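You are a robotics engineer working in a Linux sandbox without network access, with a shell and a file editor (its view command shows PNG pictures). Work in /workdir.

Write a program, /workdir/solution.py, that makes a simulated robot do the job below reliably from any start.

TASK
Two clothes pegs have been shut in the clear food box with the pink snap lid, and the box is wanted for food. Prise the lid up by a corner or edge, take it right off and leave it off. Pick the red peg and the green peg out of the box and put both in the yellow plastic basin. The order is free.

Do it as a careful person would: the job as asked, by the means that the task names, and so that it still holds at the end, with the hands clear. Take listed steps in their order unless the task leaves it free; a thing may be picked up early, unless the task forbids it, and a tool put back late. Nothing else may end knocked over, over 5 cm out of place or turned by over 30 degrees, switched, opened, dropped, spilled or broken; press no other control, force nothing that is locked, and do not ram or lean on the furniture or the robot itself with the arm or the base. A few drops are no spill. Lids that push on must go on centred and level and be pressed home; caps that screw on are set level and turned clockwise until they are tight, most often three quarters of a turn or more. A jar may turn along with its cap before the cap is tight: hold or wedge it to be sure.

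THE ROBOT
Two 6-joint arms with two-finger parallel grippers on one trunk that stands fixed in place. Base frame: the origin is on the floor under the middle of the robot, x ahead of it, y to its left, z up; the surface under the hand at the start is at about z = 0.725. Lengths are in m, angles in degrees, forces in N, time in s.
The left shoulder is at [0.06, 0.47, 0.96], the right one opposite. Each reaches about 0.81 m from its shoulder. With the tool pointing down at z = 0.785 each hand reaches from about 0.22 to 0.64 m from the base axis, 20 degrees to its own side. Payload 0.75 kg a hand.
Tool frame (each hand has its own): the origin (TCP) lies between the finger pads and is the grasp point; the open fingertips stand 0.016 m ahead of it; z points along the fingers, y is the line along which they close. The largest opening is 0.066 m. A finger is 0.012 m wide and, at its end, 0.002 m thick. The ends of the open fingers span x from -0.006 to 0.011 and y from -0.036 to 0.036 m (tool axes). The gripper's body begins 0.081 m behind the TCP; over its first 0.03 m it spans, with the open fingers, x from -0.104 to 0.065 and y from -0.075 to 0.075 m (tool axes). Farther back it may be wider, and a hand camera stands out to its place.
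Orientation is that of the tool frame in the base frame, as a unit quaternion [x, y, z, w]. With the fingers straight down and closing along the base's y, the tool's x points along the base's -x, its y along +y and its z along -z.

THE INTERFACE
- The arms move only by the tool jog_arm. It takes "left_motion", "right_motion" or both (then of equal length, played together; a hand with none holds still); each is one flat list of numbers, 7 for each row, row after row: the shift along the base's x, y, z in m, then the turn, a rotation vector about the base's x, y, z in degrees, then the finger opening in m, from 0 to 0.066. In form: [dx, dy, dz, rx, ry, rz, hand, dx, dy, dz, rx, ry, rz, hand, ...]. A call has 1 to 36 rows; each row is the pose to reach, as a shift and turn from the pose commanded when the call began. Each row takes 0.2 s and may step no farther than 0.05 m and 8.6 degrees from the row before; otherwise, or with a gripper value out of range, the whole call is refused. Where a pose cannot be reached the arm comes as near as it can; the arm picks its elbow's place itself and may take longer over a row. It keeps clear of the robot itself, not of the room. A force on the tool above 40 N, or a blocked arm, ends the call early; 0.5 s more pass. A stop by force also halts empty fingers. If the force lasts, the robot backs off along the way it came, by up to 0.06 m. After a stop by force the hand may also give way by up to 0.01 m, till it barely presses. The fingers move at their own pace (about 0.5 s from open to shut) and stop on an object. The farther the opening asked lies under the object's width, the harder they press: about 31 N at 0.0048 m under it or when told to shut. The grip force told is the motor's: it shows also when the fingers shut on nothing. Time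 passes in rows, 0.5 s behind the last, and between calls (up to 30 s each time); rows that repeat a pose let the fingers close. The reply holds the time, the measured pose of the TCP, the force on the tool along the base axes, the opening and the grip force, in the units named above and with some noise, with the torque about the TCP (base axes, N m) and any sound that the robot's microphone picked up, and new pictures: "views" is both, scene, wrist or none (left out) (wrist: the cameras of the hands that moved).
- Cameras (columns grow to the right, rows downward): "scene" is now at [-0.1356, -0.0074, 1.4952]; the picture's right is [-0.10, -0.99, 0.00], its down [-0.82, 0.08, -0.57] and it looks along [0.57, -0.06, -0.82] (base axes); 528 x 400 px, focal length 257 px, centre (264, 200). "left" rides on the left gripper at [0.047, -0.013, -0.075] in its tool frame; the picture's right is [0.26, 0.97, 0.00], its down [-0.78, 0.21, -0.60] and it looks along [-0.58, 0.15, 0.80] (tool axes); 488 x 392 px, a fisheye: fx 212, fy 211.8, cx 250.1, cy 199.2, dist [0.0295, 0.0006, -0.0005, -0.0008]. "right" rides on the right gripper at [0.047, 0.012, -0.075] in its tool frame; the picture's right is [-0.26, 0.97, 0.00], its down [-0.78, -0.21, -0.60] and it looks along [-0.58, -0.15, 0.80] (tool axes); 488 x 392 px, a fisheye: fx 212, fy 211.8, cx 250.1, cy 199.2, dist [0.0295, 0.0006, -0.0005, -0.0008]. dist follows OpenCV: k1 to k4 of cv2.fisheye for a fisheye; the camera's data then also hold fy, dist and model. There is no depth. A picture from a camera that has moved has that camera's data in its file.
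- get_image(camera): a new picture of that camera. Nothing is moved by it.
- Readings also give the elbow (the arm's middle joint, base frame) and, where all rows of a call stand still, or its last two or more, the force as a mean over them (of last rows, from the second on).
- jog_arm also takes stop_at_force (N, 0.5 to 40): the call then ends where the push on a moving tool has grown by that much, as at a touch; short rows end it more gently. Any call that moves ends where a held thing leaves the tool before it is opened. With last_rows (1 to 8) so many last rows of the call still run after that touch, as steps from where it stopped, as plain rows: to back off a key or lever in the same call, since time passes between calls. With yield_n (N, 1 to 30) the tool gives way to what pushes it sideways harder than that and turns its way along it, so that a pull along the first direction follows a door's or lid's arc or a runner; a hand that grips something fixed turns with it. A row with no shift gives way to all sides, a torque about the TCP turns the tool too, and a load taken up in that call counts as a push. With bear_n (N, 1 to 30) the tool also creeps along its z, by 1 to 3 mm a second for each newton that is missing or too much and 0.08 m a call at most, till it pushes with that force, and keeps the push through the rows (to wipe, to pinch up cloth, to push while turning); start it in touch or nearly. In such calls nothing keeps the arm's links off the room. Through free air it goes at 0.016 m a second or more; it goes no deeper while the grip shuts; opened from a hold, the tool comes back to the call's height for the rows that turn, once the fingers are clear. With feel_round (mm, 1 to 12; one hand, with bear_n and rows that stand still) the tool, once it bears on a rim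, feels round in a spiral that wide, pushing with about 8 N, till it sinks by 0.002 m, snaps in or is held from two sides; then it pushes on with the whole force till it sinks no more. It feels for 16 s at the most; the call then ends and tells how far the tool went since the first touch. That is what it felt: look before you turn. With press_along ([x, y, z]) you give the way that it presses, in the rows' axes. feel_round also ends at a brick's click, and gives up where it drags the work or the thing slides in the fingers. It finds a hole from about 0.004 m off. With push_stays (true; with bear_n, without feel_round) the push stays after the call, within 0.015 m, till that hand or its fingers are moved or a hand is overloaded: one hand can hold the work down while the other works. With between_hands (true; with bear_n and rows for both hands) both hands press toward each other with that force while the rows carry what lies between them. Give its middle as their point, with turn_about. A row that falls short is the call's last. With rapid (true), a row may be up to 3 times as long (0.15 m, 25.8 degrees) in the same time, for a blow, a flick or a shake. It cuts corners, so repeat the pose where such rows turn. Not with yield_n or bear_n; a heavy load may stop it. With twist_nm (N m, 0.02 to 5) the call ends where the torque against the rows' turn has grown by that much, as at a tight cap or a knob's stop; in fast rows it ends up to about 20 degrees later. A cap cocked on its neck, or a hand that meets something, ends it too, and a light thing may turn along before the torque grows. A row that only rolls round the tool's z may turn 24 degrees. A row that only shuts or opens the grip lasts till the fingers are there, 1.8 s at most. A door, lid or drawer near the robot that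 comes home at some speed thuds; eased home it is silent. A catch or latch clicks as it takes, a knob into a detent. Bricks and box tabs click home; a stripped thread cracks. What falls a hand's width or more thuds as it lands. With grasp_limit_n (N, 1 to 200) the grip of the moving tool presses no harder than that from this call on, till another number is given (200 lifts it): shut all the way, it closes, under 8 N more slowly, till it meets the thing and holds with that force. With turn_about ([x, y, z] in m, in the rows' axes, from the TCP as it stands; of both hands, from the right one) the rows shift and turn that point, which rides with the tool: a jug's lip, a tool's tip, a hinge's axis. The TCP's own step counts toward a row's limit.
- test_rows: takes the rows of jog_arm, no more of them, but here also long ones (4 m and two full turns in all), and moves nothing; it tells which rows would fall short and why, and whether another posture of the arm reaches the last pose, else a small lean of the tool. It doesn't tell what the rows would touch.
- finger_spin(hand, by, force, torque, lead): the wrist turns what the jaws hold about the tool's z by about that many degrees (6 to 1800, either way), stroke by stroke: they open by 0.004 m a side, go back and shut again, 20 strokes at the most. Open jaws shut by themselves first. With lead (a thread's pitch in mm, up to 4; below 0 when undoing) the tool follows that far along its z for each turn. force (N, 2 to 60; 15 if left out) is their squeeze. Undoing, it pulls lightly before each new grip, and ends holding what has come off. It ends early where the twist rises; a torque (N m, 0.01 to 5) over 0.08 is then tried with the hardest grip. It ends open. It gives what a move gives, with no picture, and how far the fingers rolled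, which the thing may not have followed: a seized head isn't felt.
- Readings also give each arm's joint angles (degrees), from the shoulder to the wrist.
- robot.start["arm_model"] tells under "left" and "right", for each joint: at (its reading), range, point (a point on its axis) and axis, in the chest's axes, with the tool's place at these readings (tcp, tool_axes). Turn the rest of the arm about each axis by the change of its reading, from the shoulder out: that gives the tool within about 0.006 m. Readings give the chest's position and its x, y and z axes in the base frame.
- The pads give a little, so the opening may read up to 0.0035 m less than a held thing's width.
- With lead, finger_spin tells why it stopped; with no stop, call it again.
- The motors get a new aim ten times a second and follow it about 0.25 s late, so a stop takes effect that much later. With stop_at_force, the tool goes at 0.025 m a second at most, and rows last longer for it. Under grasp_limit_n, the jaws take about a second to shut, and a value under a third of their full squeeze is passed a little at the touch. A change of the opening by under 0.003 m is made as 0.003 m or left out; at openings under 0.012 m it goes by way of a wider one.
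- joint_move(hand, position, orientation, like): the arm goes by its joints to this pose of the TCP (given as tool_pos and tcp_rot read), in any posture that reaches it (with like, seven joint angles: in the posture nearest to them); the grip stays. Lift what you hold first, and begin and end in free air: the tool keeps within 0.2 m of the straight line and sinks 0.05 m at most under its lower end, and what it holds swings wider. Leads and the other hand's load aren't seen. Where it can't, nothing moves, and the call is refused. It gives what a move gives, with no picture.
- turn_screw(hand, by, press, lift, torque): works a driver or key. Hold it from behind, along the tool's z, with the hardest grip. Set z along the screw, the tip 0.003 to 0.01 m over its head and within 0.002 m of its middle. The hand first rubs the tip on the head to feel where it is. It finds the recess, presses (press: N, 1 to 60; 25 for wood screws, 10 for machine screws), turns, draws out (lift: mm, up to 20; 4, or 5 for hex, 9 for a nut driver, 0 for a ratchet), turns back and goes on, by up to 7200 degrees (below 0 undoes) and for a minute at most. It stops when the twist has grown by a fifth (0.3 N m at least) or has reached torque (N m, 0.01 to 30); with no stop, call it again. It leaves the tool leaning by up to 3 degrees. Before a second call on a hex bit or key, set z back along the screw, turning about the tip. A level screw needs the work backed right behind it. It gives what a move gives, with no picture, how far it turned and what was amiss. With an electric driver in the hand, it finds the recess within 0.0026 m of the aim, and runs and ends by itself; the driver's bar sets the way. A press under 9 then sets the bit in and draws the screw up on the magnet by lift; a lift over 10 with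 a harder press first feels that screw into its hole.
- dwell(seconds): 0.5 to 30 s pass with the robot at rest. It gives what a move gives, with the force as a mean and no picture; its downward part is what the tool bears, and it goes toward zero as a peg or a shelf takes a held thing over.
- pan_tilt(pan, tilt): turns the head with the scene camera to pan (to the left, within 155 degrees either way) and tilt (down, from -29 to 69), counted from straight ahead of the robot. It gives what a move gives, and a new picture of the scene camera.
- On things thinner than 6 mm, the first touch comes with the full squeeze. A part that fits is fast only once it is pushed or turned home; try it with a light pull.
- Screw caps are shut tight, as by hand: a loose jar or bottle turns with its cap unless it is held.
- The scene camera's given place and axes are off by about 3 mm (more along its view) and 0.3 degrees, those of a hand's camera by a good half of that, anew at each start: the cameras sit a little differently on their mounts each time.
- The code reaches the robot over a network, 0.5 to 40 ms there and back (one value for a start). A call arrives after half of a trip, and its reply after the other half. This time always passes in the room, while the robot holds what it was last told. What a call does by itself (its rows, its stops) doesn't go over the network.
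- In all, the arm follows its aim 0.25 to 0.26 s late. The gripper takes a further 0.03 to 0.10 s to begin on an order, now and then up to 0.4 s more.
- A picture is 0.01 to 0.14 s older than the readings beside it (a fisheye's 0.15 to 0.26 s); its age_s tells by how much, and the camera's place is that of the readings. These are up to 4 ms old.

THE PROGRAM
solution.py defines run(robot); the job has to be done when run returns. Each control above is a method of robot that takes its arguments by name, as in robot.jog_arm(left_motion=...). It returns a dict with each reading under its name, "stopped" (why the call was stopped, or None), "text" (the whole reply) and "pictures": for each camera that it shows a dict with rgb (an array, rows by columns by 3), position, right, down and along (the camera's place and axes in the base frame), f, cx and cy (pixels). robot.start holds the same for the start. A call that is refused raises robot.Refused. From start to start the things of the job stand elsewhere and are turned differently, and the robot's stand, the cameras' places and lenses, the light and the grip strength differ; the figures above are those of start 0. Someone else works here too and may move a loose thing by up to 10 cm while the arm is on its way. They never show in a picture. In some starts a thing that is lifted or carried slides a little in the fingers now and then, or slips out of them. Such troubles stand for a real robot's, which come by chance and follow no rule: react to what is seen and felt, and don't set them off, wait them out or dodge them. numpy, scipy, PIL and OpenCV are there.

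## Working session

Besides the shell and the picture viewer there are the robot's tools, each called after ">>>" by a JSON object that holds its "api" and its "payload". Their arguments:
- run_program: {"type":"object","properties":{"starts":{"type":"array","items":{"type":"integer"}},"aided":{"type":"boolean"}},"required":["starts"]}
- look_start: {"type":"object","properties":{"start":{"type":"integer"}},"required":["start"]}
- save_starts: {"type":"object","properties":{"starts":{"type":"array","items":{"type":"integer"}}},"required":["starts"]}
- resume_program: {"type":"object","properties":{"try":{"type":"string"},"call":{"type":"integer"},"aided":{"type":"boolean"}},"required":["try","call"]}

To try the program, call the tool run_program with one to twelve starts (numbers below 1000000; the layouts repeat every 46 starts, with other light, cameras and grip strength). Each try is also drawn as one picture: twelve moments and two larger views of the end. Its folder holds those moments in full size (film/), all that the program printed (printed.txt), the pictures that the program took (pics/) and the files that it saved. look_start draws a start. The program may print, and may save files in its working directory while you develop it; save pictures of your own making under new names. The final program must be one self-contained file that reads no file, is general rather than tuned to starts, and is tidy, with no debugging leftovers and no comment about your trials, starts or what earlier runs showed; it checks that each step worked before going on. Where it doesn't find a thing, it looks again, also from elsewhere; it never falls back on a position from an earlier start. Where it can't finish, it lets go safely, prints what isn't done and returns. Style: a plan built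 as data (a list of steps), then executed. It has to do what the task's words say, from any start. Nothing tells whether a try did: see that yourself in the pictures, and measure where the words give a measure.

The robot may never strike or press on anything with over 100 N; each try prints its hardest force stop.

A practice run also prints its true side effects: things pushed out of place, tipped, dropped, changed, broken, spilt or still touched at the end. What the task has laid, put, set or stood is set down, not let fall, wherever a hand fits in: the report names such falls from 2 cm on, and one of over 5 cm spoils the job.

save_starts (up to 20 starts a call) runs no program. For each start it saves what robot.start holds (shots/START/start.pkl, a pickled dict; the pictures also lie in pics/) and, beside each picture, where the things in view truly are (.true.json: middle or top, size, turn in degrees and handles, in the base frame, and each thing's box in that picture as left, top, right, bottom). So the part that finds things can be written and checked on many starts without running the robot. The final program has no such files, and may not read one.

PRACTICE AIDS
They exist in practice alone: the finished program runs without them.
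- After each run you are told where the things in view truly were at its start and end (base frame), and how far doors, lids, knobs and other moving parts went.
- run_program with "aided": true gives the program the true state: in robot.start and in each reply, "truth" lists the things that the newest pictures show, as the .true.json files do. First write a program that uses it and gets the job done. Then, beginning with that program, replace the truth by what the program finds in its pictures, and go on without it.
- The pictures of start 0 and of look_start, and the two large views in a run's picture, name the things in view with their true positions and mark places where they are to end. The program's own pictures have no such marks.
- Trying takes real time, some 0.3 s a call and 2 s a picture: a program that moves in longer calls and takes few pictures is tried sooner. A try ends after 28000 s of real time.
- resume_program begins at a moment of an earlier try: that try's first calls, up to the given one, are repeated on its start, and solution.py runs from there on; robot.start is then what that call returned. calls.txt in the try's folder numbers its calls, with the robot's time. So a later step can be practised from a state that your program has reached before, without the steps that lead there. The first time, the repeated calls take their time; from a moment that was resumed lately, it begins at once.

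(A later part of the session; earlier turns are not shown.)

>>> {"api": "run_program", "payload": {"starts": [8,36,44,17,31], "aided": true}}

```text
start 8: the program ran to its end; ended at 244 s after 194 calls; force stops 2, the hardest at 44 N; side effects: none; picture: runs/067_start8/film.png
truly, at the start (base frame, m): food box middle [0.4, 0.294, 0.789], turned 90.0 degrees; plastic basin middle [0.409, 0.039, 0.751], turned -100.0 degrees; lid middle [0.4, 0.294, 0.816], turned 90.0 degrees; round chopping board middle [0.42, 0.294, 0.742], turned 90.0 degrees; clothes peg middle [0.601, 0.488, 0.73], turned 90.0 degrees; clothes peg jaw middle [0.601, 0.499, 0.73], turned to -0.0 degrees (shut 0.0, open 26.0)
truly, at the end (base frame, m): food box middle [0.396, 0.249, 0.789], turned 90.0 degrees; clothes peg middle [0.388, 0.243, 0.769], turned 90.0 degrees; plastic basin middle [0.409, 0.039, 0.751], turned -100.0 degrees; clothes peg middle [0.411, 0.264, 0.769], turned 90.0 degrees; tea cup middle [0.502, -0.569, 0.781], turned 90.0 degrees; tea cup middle [0.508, -0.645, 0.781], turned 90.0 degrees; tea cup middle [0.573, -0.648, 0.781], turned 90.0 degrees; teapot lid middle [0.668, -0.616, 0.888], turned -120.0 degrees; lid middle [0.396, 0.249, 0.817], turned 90.0 degrees; clothes peg jaw middle [0.411, 0.274, 0.769], turned to -0.0 degrees (shut 0.0, open 26.0); round chopping board middle [0.42, 0.294, 0.742], turned 90.0 degrees; clothes peg jaw middle [0.388, 0.254, 0.769], turned to -0.0 degrees (shut 0.0, open 26.0); tea tray middle [0.615, -0.5, 0.742], turned 87.0 degrees; teapot middle [0.67, -0.613, 0.818], turned -120.0 degrees; stone pestle middle [0.584, -0.799, 0.8], turned 90.0 degrees
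truly, parts that move: clothes peg jaw turns from 0 (shut) to 26 (open) degrees: -0 at the start, -0 to -0 on the way, -0 at the end; clothes peg jaw turns from 0 (shut) to 26 (open) degrees: -0 at the start, -0 to -0 on the way, -0 at the end; clothes peg jaw turns from 0 (shut) to 26 (open) degrees: -0 at the start, -0 to -0 on the way, -0 at the end; clothes peg jaw turns from 0 (shut) to 26 (open) degrees: -0 at the start, -0 to -0 on the way, -0 at the end; clothes peg jaw turns from 0 (shut) to 26 (open) degrees: -0 at the start, -0 to -0 on the way, -0 at the end; clothes peg jaw turns from 0 (shut) to 26 (open) degrees: -0 at the start, -0 to -0 on the way, -0 at the end; clothes peg jaw turns from 0 (shut) to 26 (open) degrees: -0 at the start, -0 to -0 on the way, -0 at the end; clothes peg jaw turns from 0 (shut) to 26 (open) degrees: -0 at the start, -0 to -0 on the way, -0 at the end
0 n5 s[-1,3,6,5,4] R21 z-1 F26 y-4t0+0 21:y-4t0+3 27:y-3t0+4 ok [373,263]-3
1 n5 s[1,2,1,3,4] R22 z+1 F25 y-3t0+0 21:y-3t0+2 28:y-3t1+3 ok [381,256]1
2 n6 s[1,-1,3,4,4,4] R17 z+0 F27 y-2t0+0 20x 30x 41x 48:y-1t6+2 ok [392,250]1
Done: the lid is off and both pegs are in the basin.

start 36: the program ran to its end; ended at 233 s after 178 calls; force stops 1, the hardest at 44 N; side effects: food box was pushed out of place; picture: runs/067_start36/film.png
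truly, at the start (base frame, m): food box middle [0.4, 0.336, 0.789], turned 90.0 degrees; plastic basin middle [0.483, -0.014, 0.751], turned -139.0 degrees; lid middle [0.4, 0.336, 0.816], turned 90.0 degrees; round chopping board middle [0.42, 0.336, 0.742], turned 90.0 degrees; clothes peg middle [0.601, 0.53, 0.73], turned 90.0 degrees; clothes peg jaw middle [0.601, 0.541, 0.73], turned to -0.0 degrees (shut 0.0, open 26.0)
truly, at the end (base frame, m): food box middle [0.341, 0.241, 0.789], turned 92.0 degrees; clothes peg middle [0.333, 0.183, 0.769], turned 74.0 degrees; plastic basin middle [0.483, -0.014, 0.751], turned -139.0 degrees; clothes peg middle [0.327, 0.206, 0.769], turned 72.0 degrees; tea cup middle [0.501, -0.519, 0.781], turned 90.0 degrees; tea cup middle [0.508, -0.595, 0.781], turned 90.0 degrees; tea cup middle [0.572, -0.598, 0.781], turned 90.0 degrees; garlic clove middle [0.485, -0.72, 0.732], turned 111.0 degrees; round chopping board middle [0.42, 0.336, 0.742], turned 90.0 degrees; garlic clove middle [0.526, -0.722, 0.732], turned 161.0 degrees; teapot lid middle [0.668, -0.566, 0.888], turned -120.0 degrees; lid middle [0.341, 0.241, 0.816], turned 91.0 degrees; stone pestle middle [0.584, -0.749, 0.8], turned 90.0 degrees; garlic clove middle [0.525, -0.756, 0.732], turned -174.0 degrees; teapot middle [0.669, -0.563, 0.818], turned -120.0 degrees; tea tray middle [0.615, -0.45, 0.742], turned 87.0 degrees
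truly, parts that move: clothes peg jaw turns from 0 (shut) to 26 (open) degrees: -0 at the start, -0 to -0 on the way, -0 at the end; clothes peg jaw turns from 0 (shut) to 26 (open) degrees: -0 at the start, -0 to -0 on the way, -0 at the end; clothes peg jaw turns from 0 (shut) to 26 (open) degrees: -0 at the start, -0 to -0 on the way, -0 at the end; clothes peg jaw turns from 0 (shut) to 26 (open) degrees: -0 at the start, -0 to -0 on the way, -0 at the end; clothes peg jaw turns from 0 (shut) to 26 (open) degrees: -0 at the start, -0 to -0 on the way, -0 at the end; clothes peg jaw turns from 0 (shut) to 26 (open) degrees: -0 at the start, -0 to -0 on the way, -0 at the end; clothes peg jaw turns from 0 (shut) to 26 (open) degrees: -0 at the start, -0 to -0 on the way, -0 at the end; clothes peg jaw turns from 0 (shut) to 26 (open) degrees: -0 at the start, -0 to -0 on the way, -0 at the end
0 n5 s[-10,-5,5,8,9] R38 z-2 F28 y-5t1+1 20:y-4t0+3 26:y-4t0+5 ok [348,274]2
1 n6 s[-15,-13,-5,-3,-2,-2] R14 z+1 F25 y1t1+1 22x 32x 44x 49x the lid did not pop
2 n7 s[-3,-3,-3,-2,-13,-23,-31] R22 z-1 F-2 y10t0+0 the box does not stay between th
Done: the lid is off and both pegs are in the basin.

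start 44: the program ran to its end; ended at 215 s after 168 calls; force stops 0; side effects: none; picture: runs/067_start44/film.png
truly, at the start (base frame, m): food box middle [0.382, 0.05, 0.789], turned 90.0 degrees; plastic basin middle [0.523, -0.214, 0.751], turned 13.0 degrees; lid middle [0.382, 0.05, 0.816], turned 90.0 degrees; round chopping board middle [0.402, 0.05, 0.742], turned 90.0 degrees; clothes peg middle [0.583, 0.244, 0.73], turned 90.0 degrees; clothes peg jaw middle [0.583, 0.255, 0.73], turned to -0.0 degrees (shut 0.0, open 26.0)
truly, at the end (base frame, m): food box middle [0.392, 0.036, 0.789], turned 100.0 degrees; clothes peg middle [0.387, 0.034, 0.769], turned 98.0 degrees; plastic basin middle [0.523, -0.214, 0.751], turned 13.0 degrees; clothes peg middle [0.404, 0.057, 0.769], turned 95.0 degrees; tea cup middle [0.551, -0.619, 0.781], turned 90.0 degrees; tea cup middle [0.558, -0.695, 0.781], turned 90.0 degrees; tea cup middle [0.622, -0.698, 0.781], turned 90.0 degrees; teapot lid middle [0.718, -0.666, 0.888], turned -120.0 degrees; tea tray middle [0.665, -0.55, 0.742], turned 87.0 degrees
truly, parts that move: clothes peg jaw turns from 0 (shut) to 26 (open) degrees: -0 at the start, -0 to -0 on the way, -0 at the end; clothes peg jaw turns from 0 (shut) to 26 (open) degrees: -0 at the start, -0 to -0 on the way, -0 at the end; clothes peg jaw turns from 0 (shut) to 26 (open) degrees: -0 at the start, -0 to -0 on the way, -0 at the end; clothes peg jaw turns from 0 (shut) to 26 (open) degrees: -0 at the start, -0 to -0 on the way, -0 at the end; clothes peg jaw turns from 0 (shut) to 26 (open) degrees: -0 at the start, -0 to -0 on the way, -0 at the end; clothes peg jaw turns from 0 (shut) to 26 (open) degrees: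 -0 at the start, -0 to -0 on the way, -0 at the end; clothes peg jaw turns from 0 (shut) to 26 (open) degrees: -0 at the start, -0 to -0 on the way, -0 at the end; clothes peg jaw turns from 0 (shut) to 26 (open) degrees: -0 at the start, -0 to -0 on the way, -0 at the end
0 n6 s[-2,-1,0,0,0,0] R21 z-2 F26 y2t0+1 20:y3t0+2 27:y4t0+4 ok [379,49]4
1 n7 s[2,2,2,1,1,1,1] R22 z-1 F25 y7t0+1 20:y8t1+4 27:y9t0+4 ok [391,40]6
2 n7 s[0,1,2,1,2,0,-2] R23 z-2 F23 y10t1+1 21:y11t1+3 28:y11t0+4 ok [376,20]19
Done: the lid is off and both pegs are in the basin.

start 17: the program ran to its end; ended at 202 s after 159 calls; force stops 0; side effects: none; picture: runs/067_start17/film.png
truly, at the start (base frame, m): food box middle [0.539, 0.15, 0.789], turned 90.0 degrees; plastic basin middle [0.482, -0.103, 0.751], turned -72.0 degrees; lid middle [0.539, 0.15, 0.816], turned 90.0 degrees; round chopping board middle [0.559, 0.15, 0.742], turned 90.0 degrees
truly, at the end (base frame, m): food box middle [0.533, 0.149, 0.789], turned 98.0 degrees; clothes peg middle [0.528, 0.146, 0.769], turned 95.0 degrees; plastic basin middle [0.482, -0.103, 0.751], turned -72.0 degrees; clothes peg middle [0.545, 0.168, 0.769], turned 93.0 degrees; tea cup middle [0.551, -0.519, 0.781], turned 90.0 degrees; tea cup middle [0.558, -0.595, 0.781], turned 90.0 degrees; garlic clove middle [0.535, -0.72, 0.732], turned 111.0 degrees; tea cup middle [0.622, -0.598, 0.781], turned 90.0 degrees; garlic clove middle [0.534, -0.754, 0.732], turned 136.0 degrees; garlic clove middle [0.576, -0.722, 0.732], turned 161.0 degrees; garlic clove middle [0.575, -0.756, 0.732], turned -174.0 degrees; teapot lid middle [0.718, -0.566, 0.888], turned -120.0 degrees; stone pestle middle [0.634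, -0.749, 0.8], turned 90.0 degrees; tea tray middle [0.665, -0.45, 0.742], turned 87.0 degrees; teapot middle [0.719, -0.563, 0.818], turned -120.0 degrees
truly, parts that move: clothes peg jaw turns from 0 (shut) to 26 (open) degrees: -0 at the start, -0 to -0 on the way, -0 at the end; clothes peg jaw turns from 0 (shut) to 26 (open) degrees: -0 at the start, -0 to -0 on the way, -0 at the end; clothes peg jaw turns from 0 (shut) to 26 (open) degrees: -0 at the start, -0 to -0 on the way, -0 at the end; clothes peg jaw turns from 0 (shut) to 26 (open) degrees: -0 at the start, -0 to -0 on the way, -0 at the end; clothes peg jaw turns from 0 (shut) to 26 (open) degrees: -0 at the start, -0 to -0 on the way, -0 at the end; clothes peg jaw turns from 0 (shut) to 26 (open) degrees: -0 at the start, -0 to -0 on the way, -0 at the end; clothes peg jaw turns from 0 (shut) to 26 (open) degrees: -0 at the start, -0 to -0 on the way, -0 at the end; clothes peg jaw turns from 0 (shut) to 26 (open) degrees: -0 at the start, -0 to -0 on the way, -0 at the end
0 n6 s[-3,-3,-1,-1,-1,-1] R20 z-1 F26 y2t1+0 22:y3t1+4 27:y3t0+4 ok [530,139]4
1 n7 s[-4,-6,-4,-3,-3,-4,-4] R33 z+2 F26 y7t1+1 21:y8t1+3 28:y9t1+4 SNAP@slider the lid did not pop
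2 n6 s[-3,-2,-3,-3,-3,-4] R20 z-1 F25 y10t0+2 21x 30x 43x 50x the lid did not pop
Done: the lid is off and both pegs are in the basin.

start 31: the program ran to its end; ended at 211 s after 164 calls; force stops 0; side effects: none; picture: runs/067_start31/film.png
truly, at the start (base frame, m): food box middle [0.45, 0.224, 0.789], turned 90.0 degrees; plastic basin middle [0.441, -0.134, 0.751], turned 108.0 degrees; lid middle [0.45, 0.224, 0.816], turned 90.0 degrees; round chopping board middle [0.47, 0.224, 0.742], turned 90.0 degrees; clothes peg middle [0.651, 0.418, 0.73], turned 90.0 degrees; clothes peg jaw middle [0.651, 0.429, 0.73], turned to -0.0 degrees (shut 0.0, open 26.0)
truly, at the end (base frame, m): food box middle [0.455, 0.212, 0.789], turned 96.0 degrees; clothes peg middle [0.448, 0.206, 0.769], turned 94.0 degrees; plastic basin middle [0.441, -0.134, 0.751], turned 108.0 degrees; clothes peg middle [0.469, 0.228, 0.769], turned 94.0 degrees; tea cup middle [0.551, -0.569, 0.781], turned 90.0 degrees; tea cup middle [0.558, -0.645, 0.781], turned 90.0 degrees; tea cup middle [0.622, -0.648, 0.781], turned 90.0 degrees; garlic clove middle [0.535, -0.77, 0.732], turned 111.0 degrees; teapot lid middle [0.718, -0.616, 0.888], turned -120.0 degrees; garlic clove middle [0.576, -0.772, 0.732], turned 161.0 degrees; lid middle [0.455, 0.211, 0.817], turned 96.0 degrees; tea tray middle [0.665, -0.5, 0.742], turned 87.0 degrees; clothes peg jaw middle [0.468, 0.239, 0.769], turned to -0.0 degrees (shut 0.0, open 26.0); stone pestle middle [0.634, -0.799, 0.8], turned 90.0 degrees; clothes peg jaw middle [0.447, 0.217, 0.769], turned to -0.0 degrees (shut 0.0, open 26.0); teapot middle [0.719, -0.613, 0.818], turned -120.0 degrees
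truly, parts that move: clothes peg jaw turns from 0 (shut) to 26 (open) degrees: -0 at the start, -0 to -0 on the way, -0 at the end; clothes peg jaw turns from 0 (shut) to 26 (open) degrees: -0 at the start, -0 to -0 on the way, -0 at the end; clothes peg jaw turns from 0 (shut) to 26 (open) degrees: -0 at the start, -0 to -0 on the way, -0 at the end; clothes peg jaw turns from 0 (shut) to 26 (open) degrees: -0 at the start, -0 to -0 on the way, -0 at the end; clothes peg jaw turns from 0 (shut) to 26 (open) degrees: -0 at the start, -0 to -0 on the way, -0 at the end; clothes peg jaw turns from 0 (shut) to 26 (open) degrees: -0 at the start, -0 to -0 on the way, -0 at the end; clothes peg jaw turns from 0 (shut) to 26 (open) degrees: -0 at the start, -0 to -0 on the way, -0 at the end; clothes peg jaw turns from 0 (shut) to 26 (open) degrees: -0 at the start, -0 to -0 on the way, -0 at the end
0 n6 s[-7,-6,-2,0,1,1] R26 z+1 F28 y-1t1+1 21:y0t0+4 27:y1t0+5 ok [446,225]2
1 n5 s[-7,-3,-2,-1,-2] R22 z+4 F25 y4t0+1 21:y4t1+3 28:y5t0+5 ok [451,220]6
2 n7 s[-5,-1,-1,0,-1,-1,-2] R22 z+3 F28 y7t1+0 21:y8t1+2 28:y9t1+4 ok [458,216]8
Done: the lid is off and both pegs are in the basin.
```

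```bash
cd /workdir && wc -l dev/main.py && sed -n 1,420p dev/main.py
```

```text
1198 dev/main.py
"""Prise the lid off the food box and put the two clothes pegs in the basin.

The head camera tells roughly where things are.  Each contact is then aimed
with the camera of the hand that makes it, by fitting the outline of a model
of the thing, so that the errors of that arm's readings cancel out.
Lengths are in metres, angles in degrees, forces in newtons.
"""

from collections import namedtuple

import cv2
import numpy as np
from scipy.ndimage import distance_transform_edt, map_coordinates
from scipy.optimize import least_squares
from scipy.spatial.transform import Rotation


class Setback(Exception):
    """A step did not work out; it may be tried again."""


class Refusal(Setback):
    """The robot refused a call, so nothing has moved."""


# ------------------------------------------------------------------ geometry

UP = np.array([0.0, 0.0, 1.0])
LEVEL = np.eye(3)
STILL = np.zeros(6)  # a move is a shift followed by a rotation vector


def unit(vector):
    return np.asarray(vector, float) / np.linalg.norm(vector)


def turn(rotvec):
    return Rotation.from_rotvec(np.radians(rotvec)).as_matrix()


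def rotvec_of(rotation):
    return np.degrees(Rotation.from_matrix(rotation).as_rotvec())


def bearing(vector):
    return np.degrees(np.arctan2(vector[1], vector[0]))


def elevation(vector):
    return np.degrees(np.arctan2(vector[2], np.hypot(vector[0], vector[1])))


def apart(a, b):
    """Distance on the table plane."""
    return np.hypot(a[0] - b[0], a[1] - b[1])


def frame(z, near_x):
    z = unit(z)
    x = unit(near_x - z * (near_x @ z))
    return np.c_[x, np.cross(z, x), z]


def aim(heading, pitch, roll=0):
    """Tool orientation with the fingers `pitch` below the horizon; at roll 0 the camera is under them."""
    return turn(heading * UP) @ turn([0, 90 + pitch, 0]) @ turn(roll * UP)


class Pose(namedtuple("Pose", "position rotation")):
    def at(self, points):
        """Points of this frame in the base frame."""
        return self.position + np.asarray(points) @ self.rotation.T

    def local(self, points):
        return (np.asarray(points) - self.position) @ self.rotation

    def carry(self, pose):
        """A pose of this frame in the base frame."""
        return Pose(self.at(pose.position), self.rotation @ pose.rotation)

    def inverse(self):
        return Pose(self.local(np.zeros(3)), self.rotation.T)

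    def moved(self, move):
        return Pose(self.position + move[:3], turn(move[3:]) @ self.rotation)

    def move_to(self, other):
        return np.r_[other.position - self.position, rotvec_of(other.rotation @ self.rotation.T)]

    @property
    def heading(self):
        return bearing(self.rotation[:, 0])

    def levelled(self):
        return Pose(self.position, turn(self.heading * UP))


# -------------------------------------------------------------------- things

TABLE_Z = 0.725
BOX_FLOOR_Z = TABLE_Z + 0.039
LID_Z = TABLE_Z + 0.091
BASIN_DEPTH = 0.047
BASIN_RIM_Z = TABLE_Z + 0.051
PEG_HEIGHT = 0.010


def ring(half_x, half_y, z, power=2):
    """A superellipse: a circle, or with a higher power a rounded rectangle."""
    angles = np.linspace(0, 2 * np.pi, 48, endpoint=False)
    c, s = np.cos(angles), np.sin(angles)
    radius = (np.abs(c) ** power + np.abs(s) ** power) ** (-1 / power)
    return np.c_[half_x * radius * c, half_y * radius * s, np.full(len(c), z)]


def prism(corners, height):
    return np.array([(x, y, z) for x, y in corners for z in (-height / 2, height / 2)])


# A shape is a union of convex bodies.  `tint` picks its pixels from log(R/G) and log(B/G),
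# `contrast` weighs R, G and B so that it stands out, and `headings` are the ways its
# x axis may lie against the long axis of its silhouette.
Shape = namedtuple("Shape", "name bodies tint contrast headings")

LID = Shape(
    "lid",
    [np.vstack([ring(0.0568, 0.0789, -0.0047, 5), ring(0.0573, 0.0794, 0.0034, 5),
                ring(0.0566, 0.0787, 0.0046, 5)])],
    lambda red, blue: (red > 0.1) & (red + blue > 0.25) & (blue > 0.17 * red),
    (1, -2, 1), (-90,))
BASIN = Shape(
    "basin",
    [np.vstack([ring(0.07, 0.07, -0.001), ring(0.07, 0.07, -0.004), ring(0.044, 0.044, -0.05)])],
    lambda red, blue: (blue < -0.55) & (red > 0) & (red < 0.08 - 0.28 * blue),
    (0.5, 0.5, -1), (0,))
PEG_BODIES = [  # the nose points along x
    prism([(0.031, 0.0043), (0.031, -0.0043), (-0.002, -0.0066), (-0.002, 0.0066)], PEG_HEIGHT),
    prism([(-0.031, 0.0112), (-0.031, 0.0078), (-0.002, 0), (0.002, 0), (0, 0.0065)], PEG_HEIGHT),
    prism([(-0.031, -0.0112), (-0.031, -0.0078), (-0.002, 0), (0.002, 0), (0, -0.0065)], PEG_HEIGHT)]
PEGS = {
    "red": Shape("red peg", PEG_BODIES,
                 lambda red, blue: (red > 0.36) & (blue < 0.15 * red) & (blue > -0.45 * red),
                 (1, -1.3, 0.3), (0, 180)),
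    "green": Shape("green peg", PEG_BODIES,
                   lambda red, blue: (red < -0.18) & (blue < 0.4 * red),
                   (-1, 1, 0), (0, 180))}


# -------------------------------------------------------------------- vision

# Corners of one finger in the tool frame, with its pad at y = 0.
FINGER = np.array([
    (0.0085, 0, 0.016), (-0.001, 0, 0.016), (0.0085, 0.002, 0.016), (0.022, 0, -0.04),
    (-0.015, 0, -0.06), (0.028, 0, -0.058), (0.022, 0.018, -0.035), (-0.015, 0.018, -0.035),
    (0.028, 0.03, -0.058), (0.028, 0.03, -0.045)])


def disc(radius):
    return cv2.getStructuringElement(cv2.MORPH_ELLIPSE, (2 * radius + 1, 2 * radius + 1))


def grown(mask, radius=1):
    return cv2.dilate(mask.astype(np.uint8), disc(radius)) > 0


def white_balance(rgb):
    """Channel gains that make the bright surfaces of a picture grey."""
    pixels = rgb.reshape(-1, 3).astype(float) + 1
    bright = pixels[pixels[:, 1] >= np.percentile(pixels[:, 1], 70)]
    return np.median(bright[:, 1:2] / bright, axis=0)


class Picture:
    def __init__(self, data, gains):
        self.origin = np.array(data["position"])
        self.axes = np.c_[data["right"], data["down"], data["along"]]
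        self.focal = np.array([data["f"], data.get("fy", data["f"])])
        self.centre = np.array([data["cx"], data["cy"]]) - 0.5
        self.fisheye = [*data["dist"][::-1], 1] if data.get("model") == "fisheye" else None
        self.rgb = (data["rgb"] * gains).astype(np.float32)
        smooth = cv2.GaussianBlur(self.rgb, (0, 0), 0.8) + 5
        self.red, self.blue = (np.log(smooth[..., k] / smooth[..., 1]) for k in (0, 2))
        self.brightness = smooth.max(axis=2)
        rows, columns = np.indices(self.red.shape)
        self.hidden = np.ones(self.red.shape, bool)
        self.hidden[4:-4, 4:-4] = False
        if self.fisheye:
            self.hidden |= np.hypot(columns - self.centre[0], rows - self.centre[1]) > 238

    def project(self, points):
        local = (np.atleast_2d(points) - self.origin) @ self.axes
        off_axis = np.hypot(local[:, 0], local[:, 1]) + 1e-12
        angle = np.arctan2(off_axis, local[:, 2])
        radius = angle * np.polyval(self.fisheye, angle ** 2) if self.fisheye else np.tan(angle)
        return self.centre + self.focal * local[:, :2] * (radius / off_axis)[:, None]

    def rays(self, pixels):
        flat = (np.atleast_2d(pixels) - self.centre) / self.focal
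        radius = np.hypot(flat[:, 0], flat[:, 1]) + 1e-12
        angle = np.arctan(radius)
        for _ in range(8 if self.fisheye else 0):
            angle = radius / np.polyval(self.fisheye, angle ** 2)
        return np.c_[flat * (np.sin(angle) / radius)[:, None], np.cos(angle)] @ self.axes.T

    def on_level(self, pixels, z):
        """Where the rays of these pixels come down to the height z."""
        rays = self.rays(pixels)
        return self.origin + rays * ((z - self.origin[2]) / np.minimum(rays[:, 2], -0.05))[:, None]

    def silhouette(self, bodies):
        mask = np.zeros(self.red.shape, np.uint8)
        for points in bodies:
            cv2.fillConvexPoly(mask, cv2.convexHull(self.project(points).round().astype(np.int32)), 1)
        return mask

    def hide(self, bodies):
        blend = np.linspace(0, 1, 6)[:, None, None, None]  # a fisheye bends the edges between corners
        dense = [(body[:, None] * blend + body[None] * (1 - blend)).reshape(-1, 3) for body in bodies]
        self.hidden |= grown(self.silhouette(dense), 5)

    def blobs(self, shape, least=6):
        """Connected patches of the shape's colour, as masks, the largest first."""
        mask = (shape.tint(self.red, self.blue) & (self.brightness > 35)).astype(np.uint8)
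        count, labels = cv2.connectedComponents(cv2.morphologyEx(mask, cv2.MORPH_CLOSE, disc(2)))
        sizes = np.bincount(labels[mask > 0], minlength=count)
        return [labels == k for k in np.argsort(-sizes)[:8] if k and sizes[k] >= least]

    def outline(self, shape, blob):
        """Points on the free edge of a blob, to a fraction of a pixel."""
        contours = cv2.findContours(blob.astype(np.uint8), cv2.RETR_EXTERNAL, cv2.CHAIN_APPROX_NONE)[0]
        contour = max(contours, key=len)[:, 0]
        free = ~self.hidden[contour[:, 1], contour[:, 0]]
        if len(shape.bodies) == 1:  # dents in a convex thing's outline belong to what lies before it
            hull = cv2.convexHull(contour)
            free &= [cv2.pointPolygonTest(hull, point, True) < 2.5 for point in contour.astype(float).tolist()]
        tangent = np.roll(contour, -3, axis=0) - np.roll(contour, 3, axis=0)
        normal = tangent[:, ::-1] * [-1, 1] / (np.linalg.norm(tangent, axis=1, keepdims=True) + 1e-9)
        offsets = np.arange(-3.5, 3.6, 0.25)
        probes = contour[:, None] + normal[:, None] * offsets[None, :, None]
        profile = map_coordinates(self.rgb @ np.float32(shape.contrast), [probes[..., 1], probes[..., 0]],
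                                  order=1, mode="nearest")
        inner, outer = profile[:, :10].mean(axis=1), profile[:, -5:].mean(axis=1)
        share = np.clip((profile - outer[:, None]) / np.maximum(inner - outer, 1)[:, None], 0, 1)
        edge = contour + normal * (offsets[0] + 0.25 * (share.sum(axis=1) - 0.5))[:, None]
        return edge[free & (inner - outer > 15)]


def angle_outside(origin, rays, body):
    """How far each ray passes outside a convex body, in radians (negative inside)."""
    corners = body - origin
    corners /= np.linalg.norm(corners, axis=1, keepdims=True)
    view = frame(corners.mean(axis=0), np.array([0.3, 0.5, 0.8]))
    flat = corners @ view
    hull = corners[cv2.convexHull(np.float32(1000 * flat[:, :2] / flat[:, 2:]), returnPoints=False)[:, 0]]
    normals = np.cross(hull, np.roll(hull, -1, axis=0))
    normals /= np.linalg.norm(normals, axis=1, keepdims=True) + 1e-12
    return (rays @ (normals * -np.sign(normals @ view[:, 2])[:, None]).T).max(axis=1)


def fit_outline(picture, shape, edge, guess, spread):
    """The pose near `guess` (by `spread`: millimetres and degrees) whose outline follows `edge`."""
    rays = picture.rays(edge)

    def posed(change):
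        return Pose(guess.position + change[:3] / 1000, turn(change[3:]) @ guess.rotation)

    def misfit(change, tolerance):
        pose = posed(change)
        gaps = np.min([angle_outside(picture.origin, rays, pose.at(body)) for body in shape.bodies], axis=0)
        gaps = (gaps * picture.focal[0] + 0.3) / tolerance
        return np.r_[0.5 * tolerance * np.sign(gaps) * np.sqrt(np.log1p(gaps ** 2)), change / spread]

    change = np.zeros(6)
    for tolerance in (20, 4, 1):
        change = least_squares(misfit, change, args=(tolerance,), max_nfev=20, ftol=1e-4).x
    return posed(change)


def blob_poses(picture, shape, blob, z):
    """Level poses at the height z that lie along a blob."""
    points = picture.on_level(np.argwhere(blob)[:, ::-1], z)
    middle = points.mean(axis=0)
    long_axis = np.linalg.eigh(np.cov((points - middle)[:, :2].T))[1][:, 1]
    heading = bearing(long_axis) % 180
    return [Pose(middle, turn((heading + offset) * UP)) for offset in shape.headings]


def find(picture, shape, guess, spread, within):
    """The pose of the shape if the picture shows it within that distance of the guess, else None."""
    best, best_match = None, 0.6
    shown = ~picture.hidden
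    expected = picture.silhouette([guess.at(body) for body in shape.bodies]) > 0
    blobs = picture.blobs(shape, least=max(6, (expected & shown).sum() // 12))
    for blob in blobs[:4]:
        edge = picture.outline(shape, blob)
        if len(edge) < 20:
            continue
        guesses = [guess] if (blob & expected).any() else []
        guesses += [pose for pose in blob_poses(picture, shape, blob, guess.position[2])
                    if apart(pose.position, guess.position) < within]
        for start in guesses:
            pose = fit_outline(picture, shape, edge, start, np.array(spread, float))
            model = picture.silhouette([pose.at(body) for body in shape.bodies]) > 0
            seen = blob | (model & np.any(blobs, axis=0))
            either = (model | seen) & shown
            match = (either & grown(model) & grown(seen)).sum() / max(either.sum(), 1)
            if match > best_match and np.linalg.norm(pose.position - guess.position) < within:
                best, best_match = pose, match
            if best_match > 0.9:
                return best
    return best


class TableMap:
    """How far each place within the arms' reach is from anything that is not bare table."""

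    CELL = 0.005

    def __init__(self, picture, beside):
        xs, ys = np.arange(0.15, 0.9, self.CELL), np.arange(-0.7, 1.0, self.CELL)
        self.corner = np.array([xs[0], ys[0]])
        self.points = np.stack(np.broadcast_arrays(xs[:, None], ys[None], TABLE_Z), axis=-1)
        pixels = picture.project(self.points.reshape(-1, 3)).T[::-1]
        look = np.stack([map_coordinates(layer, pixels, order=1, cval=9).reshape(len(xs), len(ys))
                         for layer in (picture.red, picture.blue, np.log(picture.brightness))], axis=-1)
        distance = np.linalg.norm(self.points[..., :2] - beside[:2], axis=-1)
        around = (distance > 0.17) & (distance < 0.26) & (self.points[..., 0] > beside[0] - 0.1)
        odd = look - np.median(look[around], axis=0)
        bare = (np.abs(odd[..., :2]) < [0.07, 0.1]).all(axis=-1) & (odd[..., 2] > -0.3) & (odd[..., 2] < 0.5)
        labels = cv2.connectedComponents(cv2.morphologyEx(bare.astype(np.uint8), cv2.MORPH_OPEN, disc(1)))[1]
        table = bare & (np.bincount(labels[around], minlength=labels.max() + 1) > 30)[labels]
        self.room = distance_transform_edt(np.pad(table, 1))[1:-1, 1:-1] * self.CELL

    def room_at(self, points):
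        cells = (np.atleast_2d(points)[:, :2] - self.corner) / self.CELL
        return map_coordinates(self.room, cells.T, order=1)


# ---------------------------------------------------------------------- arms

TIP = np.array([0.003, 0.0, 0.016])  # midway between the fingertips, in the tool frame
WIDEST = 0.066
BEST_LEAN = 12  # keeps the backs of the fingers off the box's far wall
CLEAR_Z = LID_Z + 0.13  # at this height a hand in any orientation clears the things of the job


class Chain:
    """Joint model of one arm: turret, shoulder, elbow and a roll-pitch-roll wrist."""

    JOINTS = [0, 1, 3, 4, 5, 6]
    STIFFNESS = np.array([250, 180, 330, 400, 400, 400])  # N m per radian
    # By friction the first three joints trail their commands: so far turning back, so far turning on.
    PLAY = np.array([[-0.15, -2.25, -0.65], [0.15, -0.2, 0.05]])

    def __init__(self, start, side):
        model = start["arm_model"][side]
        chest = Pose(np.array(start["chest position"]), np.array(start["chest axes"]).T)
        self.zero, self.limits = (np.array(model[key])[self.JOINTS] for key in ("at", "range"))
        self.points = chest.at(np.array(model["point"])[self.JOINTS])
        self.axes = [unit(chest.rotation @ model["axis"][k]) for k in self.JOINTS]
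        self.tool = Pose(chest.at(model["tcp"]), turn(rotvec_of(chest.rotation @ np.array(model["tool_axes"]).T)))
        self.shoulder, elbow, wrist = self.points[[1, 2, 4]]
        self.upper, self.fore = elbow - self.shoulder, wrist - elbow
        self.hand_length = np.linalg.norm(self.tool.position - wrist)

    def displacement(self, angles):
        moved = Pose(np.zeros(3), LEVEL)
        for angle, zero, point, axis in zip(angles, self.zero, self.points, self.axes):
            spin = turn((angle - zero) * axis)
            moved = Pose(moved.at(point - spin @ point), moved.rotation @ spin)
        return moved

    def pose(self, angles):
        return self.displacement(angles).carry(self.tool)

    def arm_angles(self, tool):
        """Angles of the first three joints, which bring the wrist to its place."""
        span = tool.at([0, 0, -self.hand_length]) - self.shoulder
        length, upper, fore = (np.linalg.norm(v) for v in (span, self.upper, self.fore))
        lift, dip = (np.degrees(np.arccos(np.clip((a * a + length * length - b * b) / (2 * a * length), -1, 1)))
                     for a, b in ((upper, fore), (fore, upper)))
        return self.zero[:3] + [(bearing(span) - bearing(self.upper + self.fore)) * self.axes[0][2],
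                                elevation(self.upper) - elevation(span) - lift,
                                lift + dip - elevation(self.upper) + elevation(self.fore)]

    def posture(self, tool, bend):
        """Joint angles with the wrist bent down (1) or up (-1), or None near a limit or a singularity."""
        length = np.linalg.norm(tool.at([0, 0, -self.hand_length]) - self.shoulder)
        if not 0.15 < length < np.linalg.norm(self.upper) + np.linalg.norm(self.fore) - 0.02:
            return None
        arm = self.arm_angles(tool)
        straight, carried = self.pose([*arm, 0, 0, 0]).rotation, self.displacement(arm).rotation
        forearm = frame(straight[:, 2], carried @ self.axes[2])
        wrist = forearm.T @ tool.rotation @ straight.T @ forearm
        angles = np.r_[arm, np.degrees([
            np.arctan2(*bend * wrist[:2, 2] * [1, -1]) * np.sign(carried @ self.axes[3] @ forearm[:, 2]),
            np.arccos(np.clip(wrist[2, 2], -1, 1)) * bend,
            np.arctan2(*bend * wrist[2, :2]) * np.sign(self.axes[5] @ self.tool.rotation[:, 2])])]
        margin = np.minimum(angles - self.limits[:, 0], self.limits[:, 1] - angles)
        return angles if (margin > [5, 4, 5, 8, 5, 15]).all() and abs(angles[4]) > 15 else None

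    def swung(self, tool, change):
        """Where a tool pose goes when the first three joints turn by so much."""
        angles = self.arm_angles(tool)
        return self.displacement(angles + change).carry(self.displacement(angles).inverse().carry(tool))

    def move(self, angles, change):
        return self.pose(angles).move_to(self.pose(angles + change))

    def levers(self, angles):
        """For each joint, the torque that it takes per unit of force and of torque at the tool."""
        return np.array([self.move(angles, nudge) for nudge in 0.01 * np.eye(6)]) * np.repeat([np.degrees(100), 100], 3)


def tool_pose(point, rotation, tip=TIP):
    return Pose(np.asarray(point) - rotation @ tip, rotation)


def hover(tool, height):
    """A tool pose drawn back along the fingers."""
```

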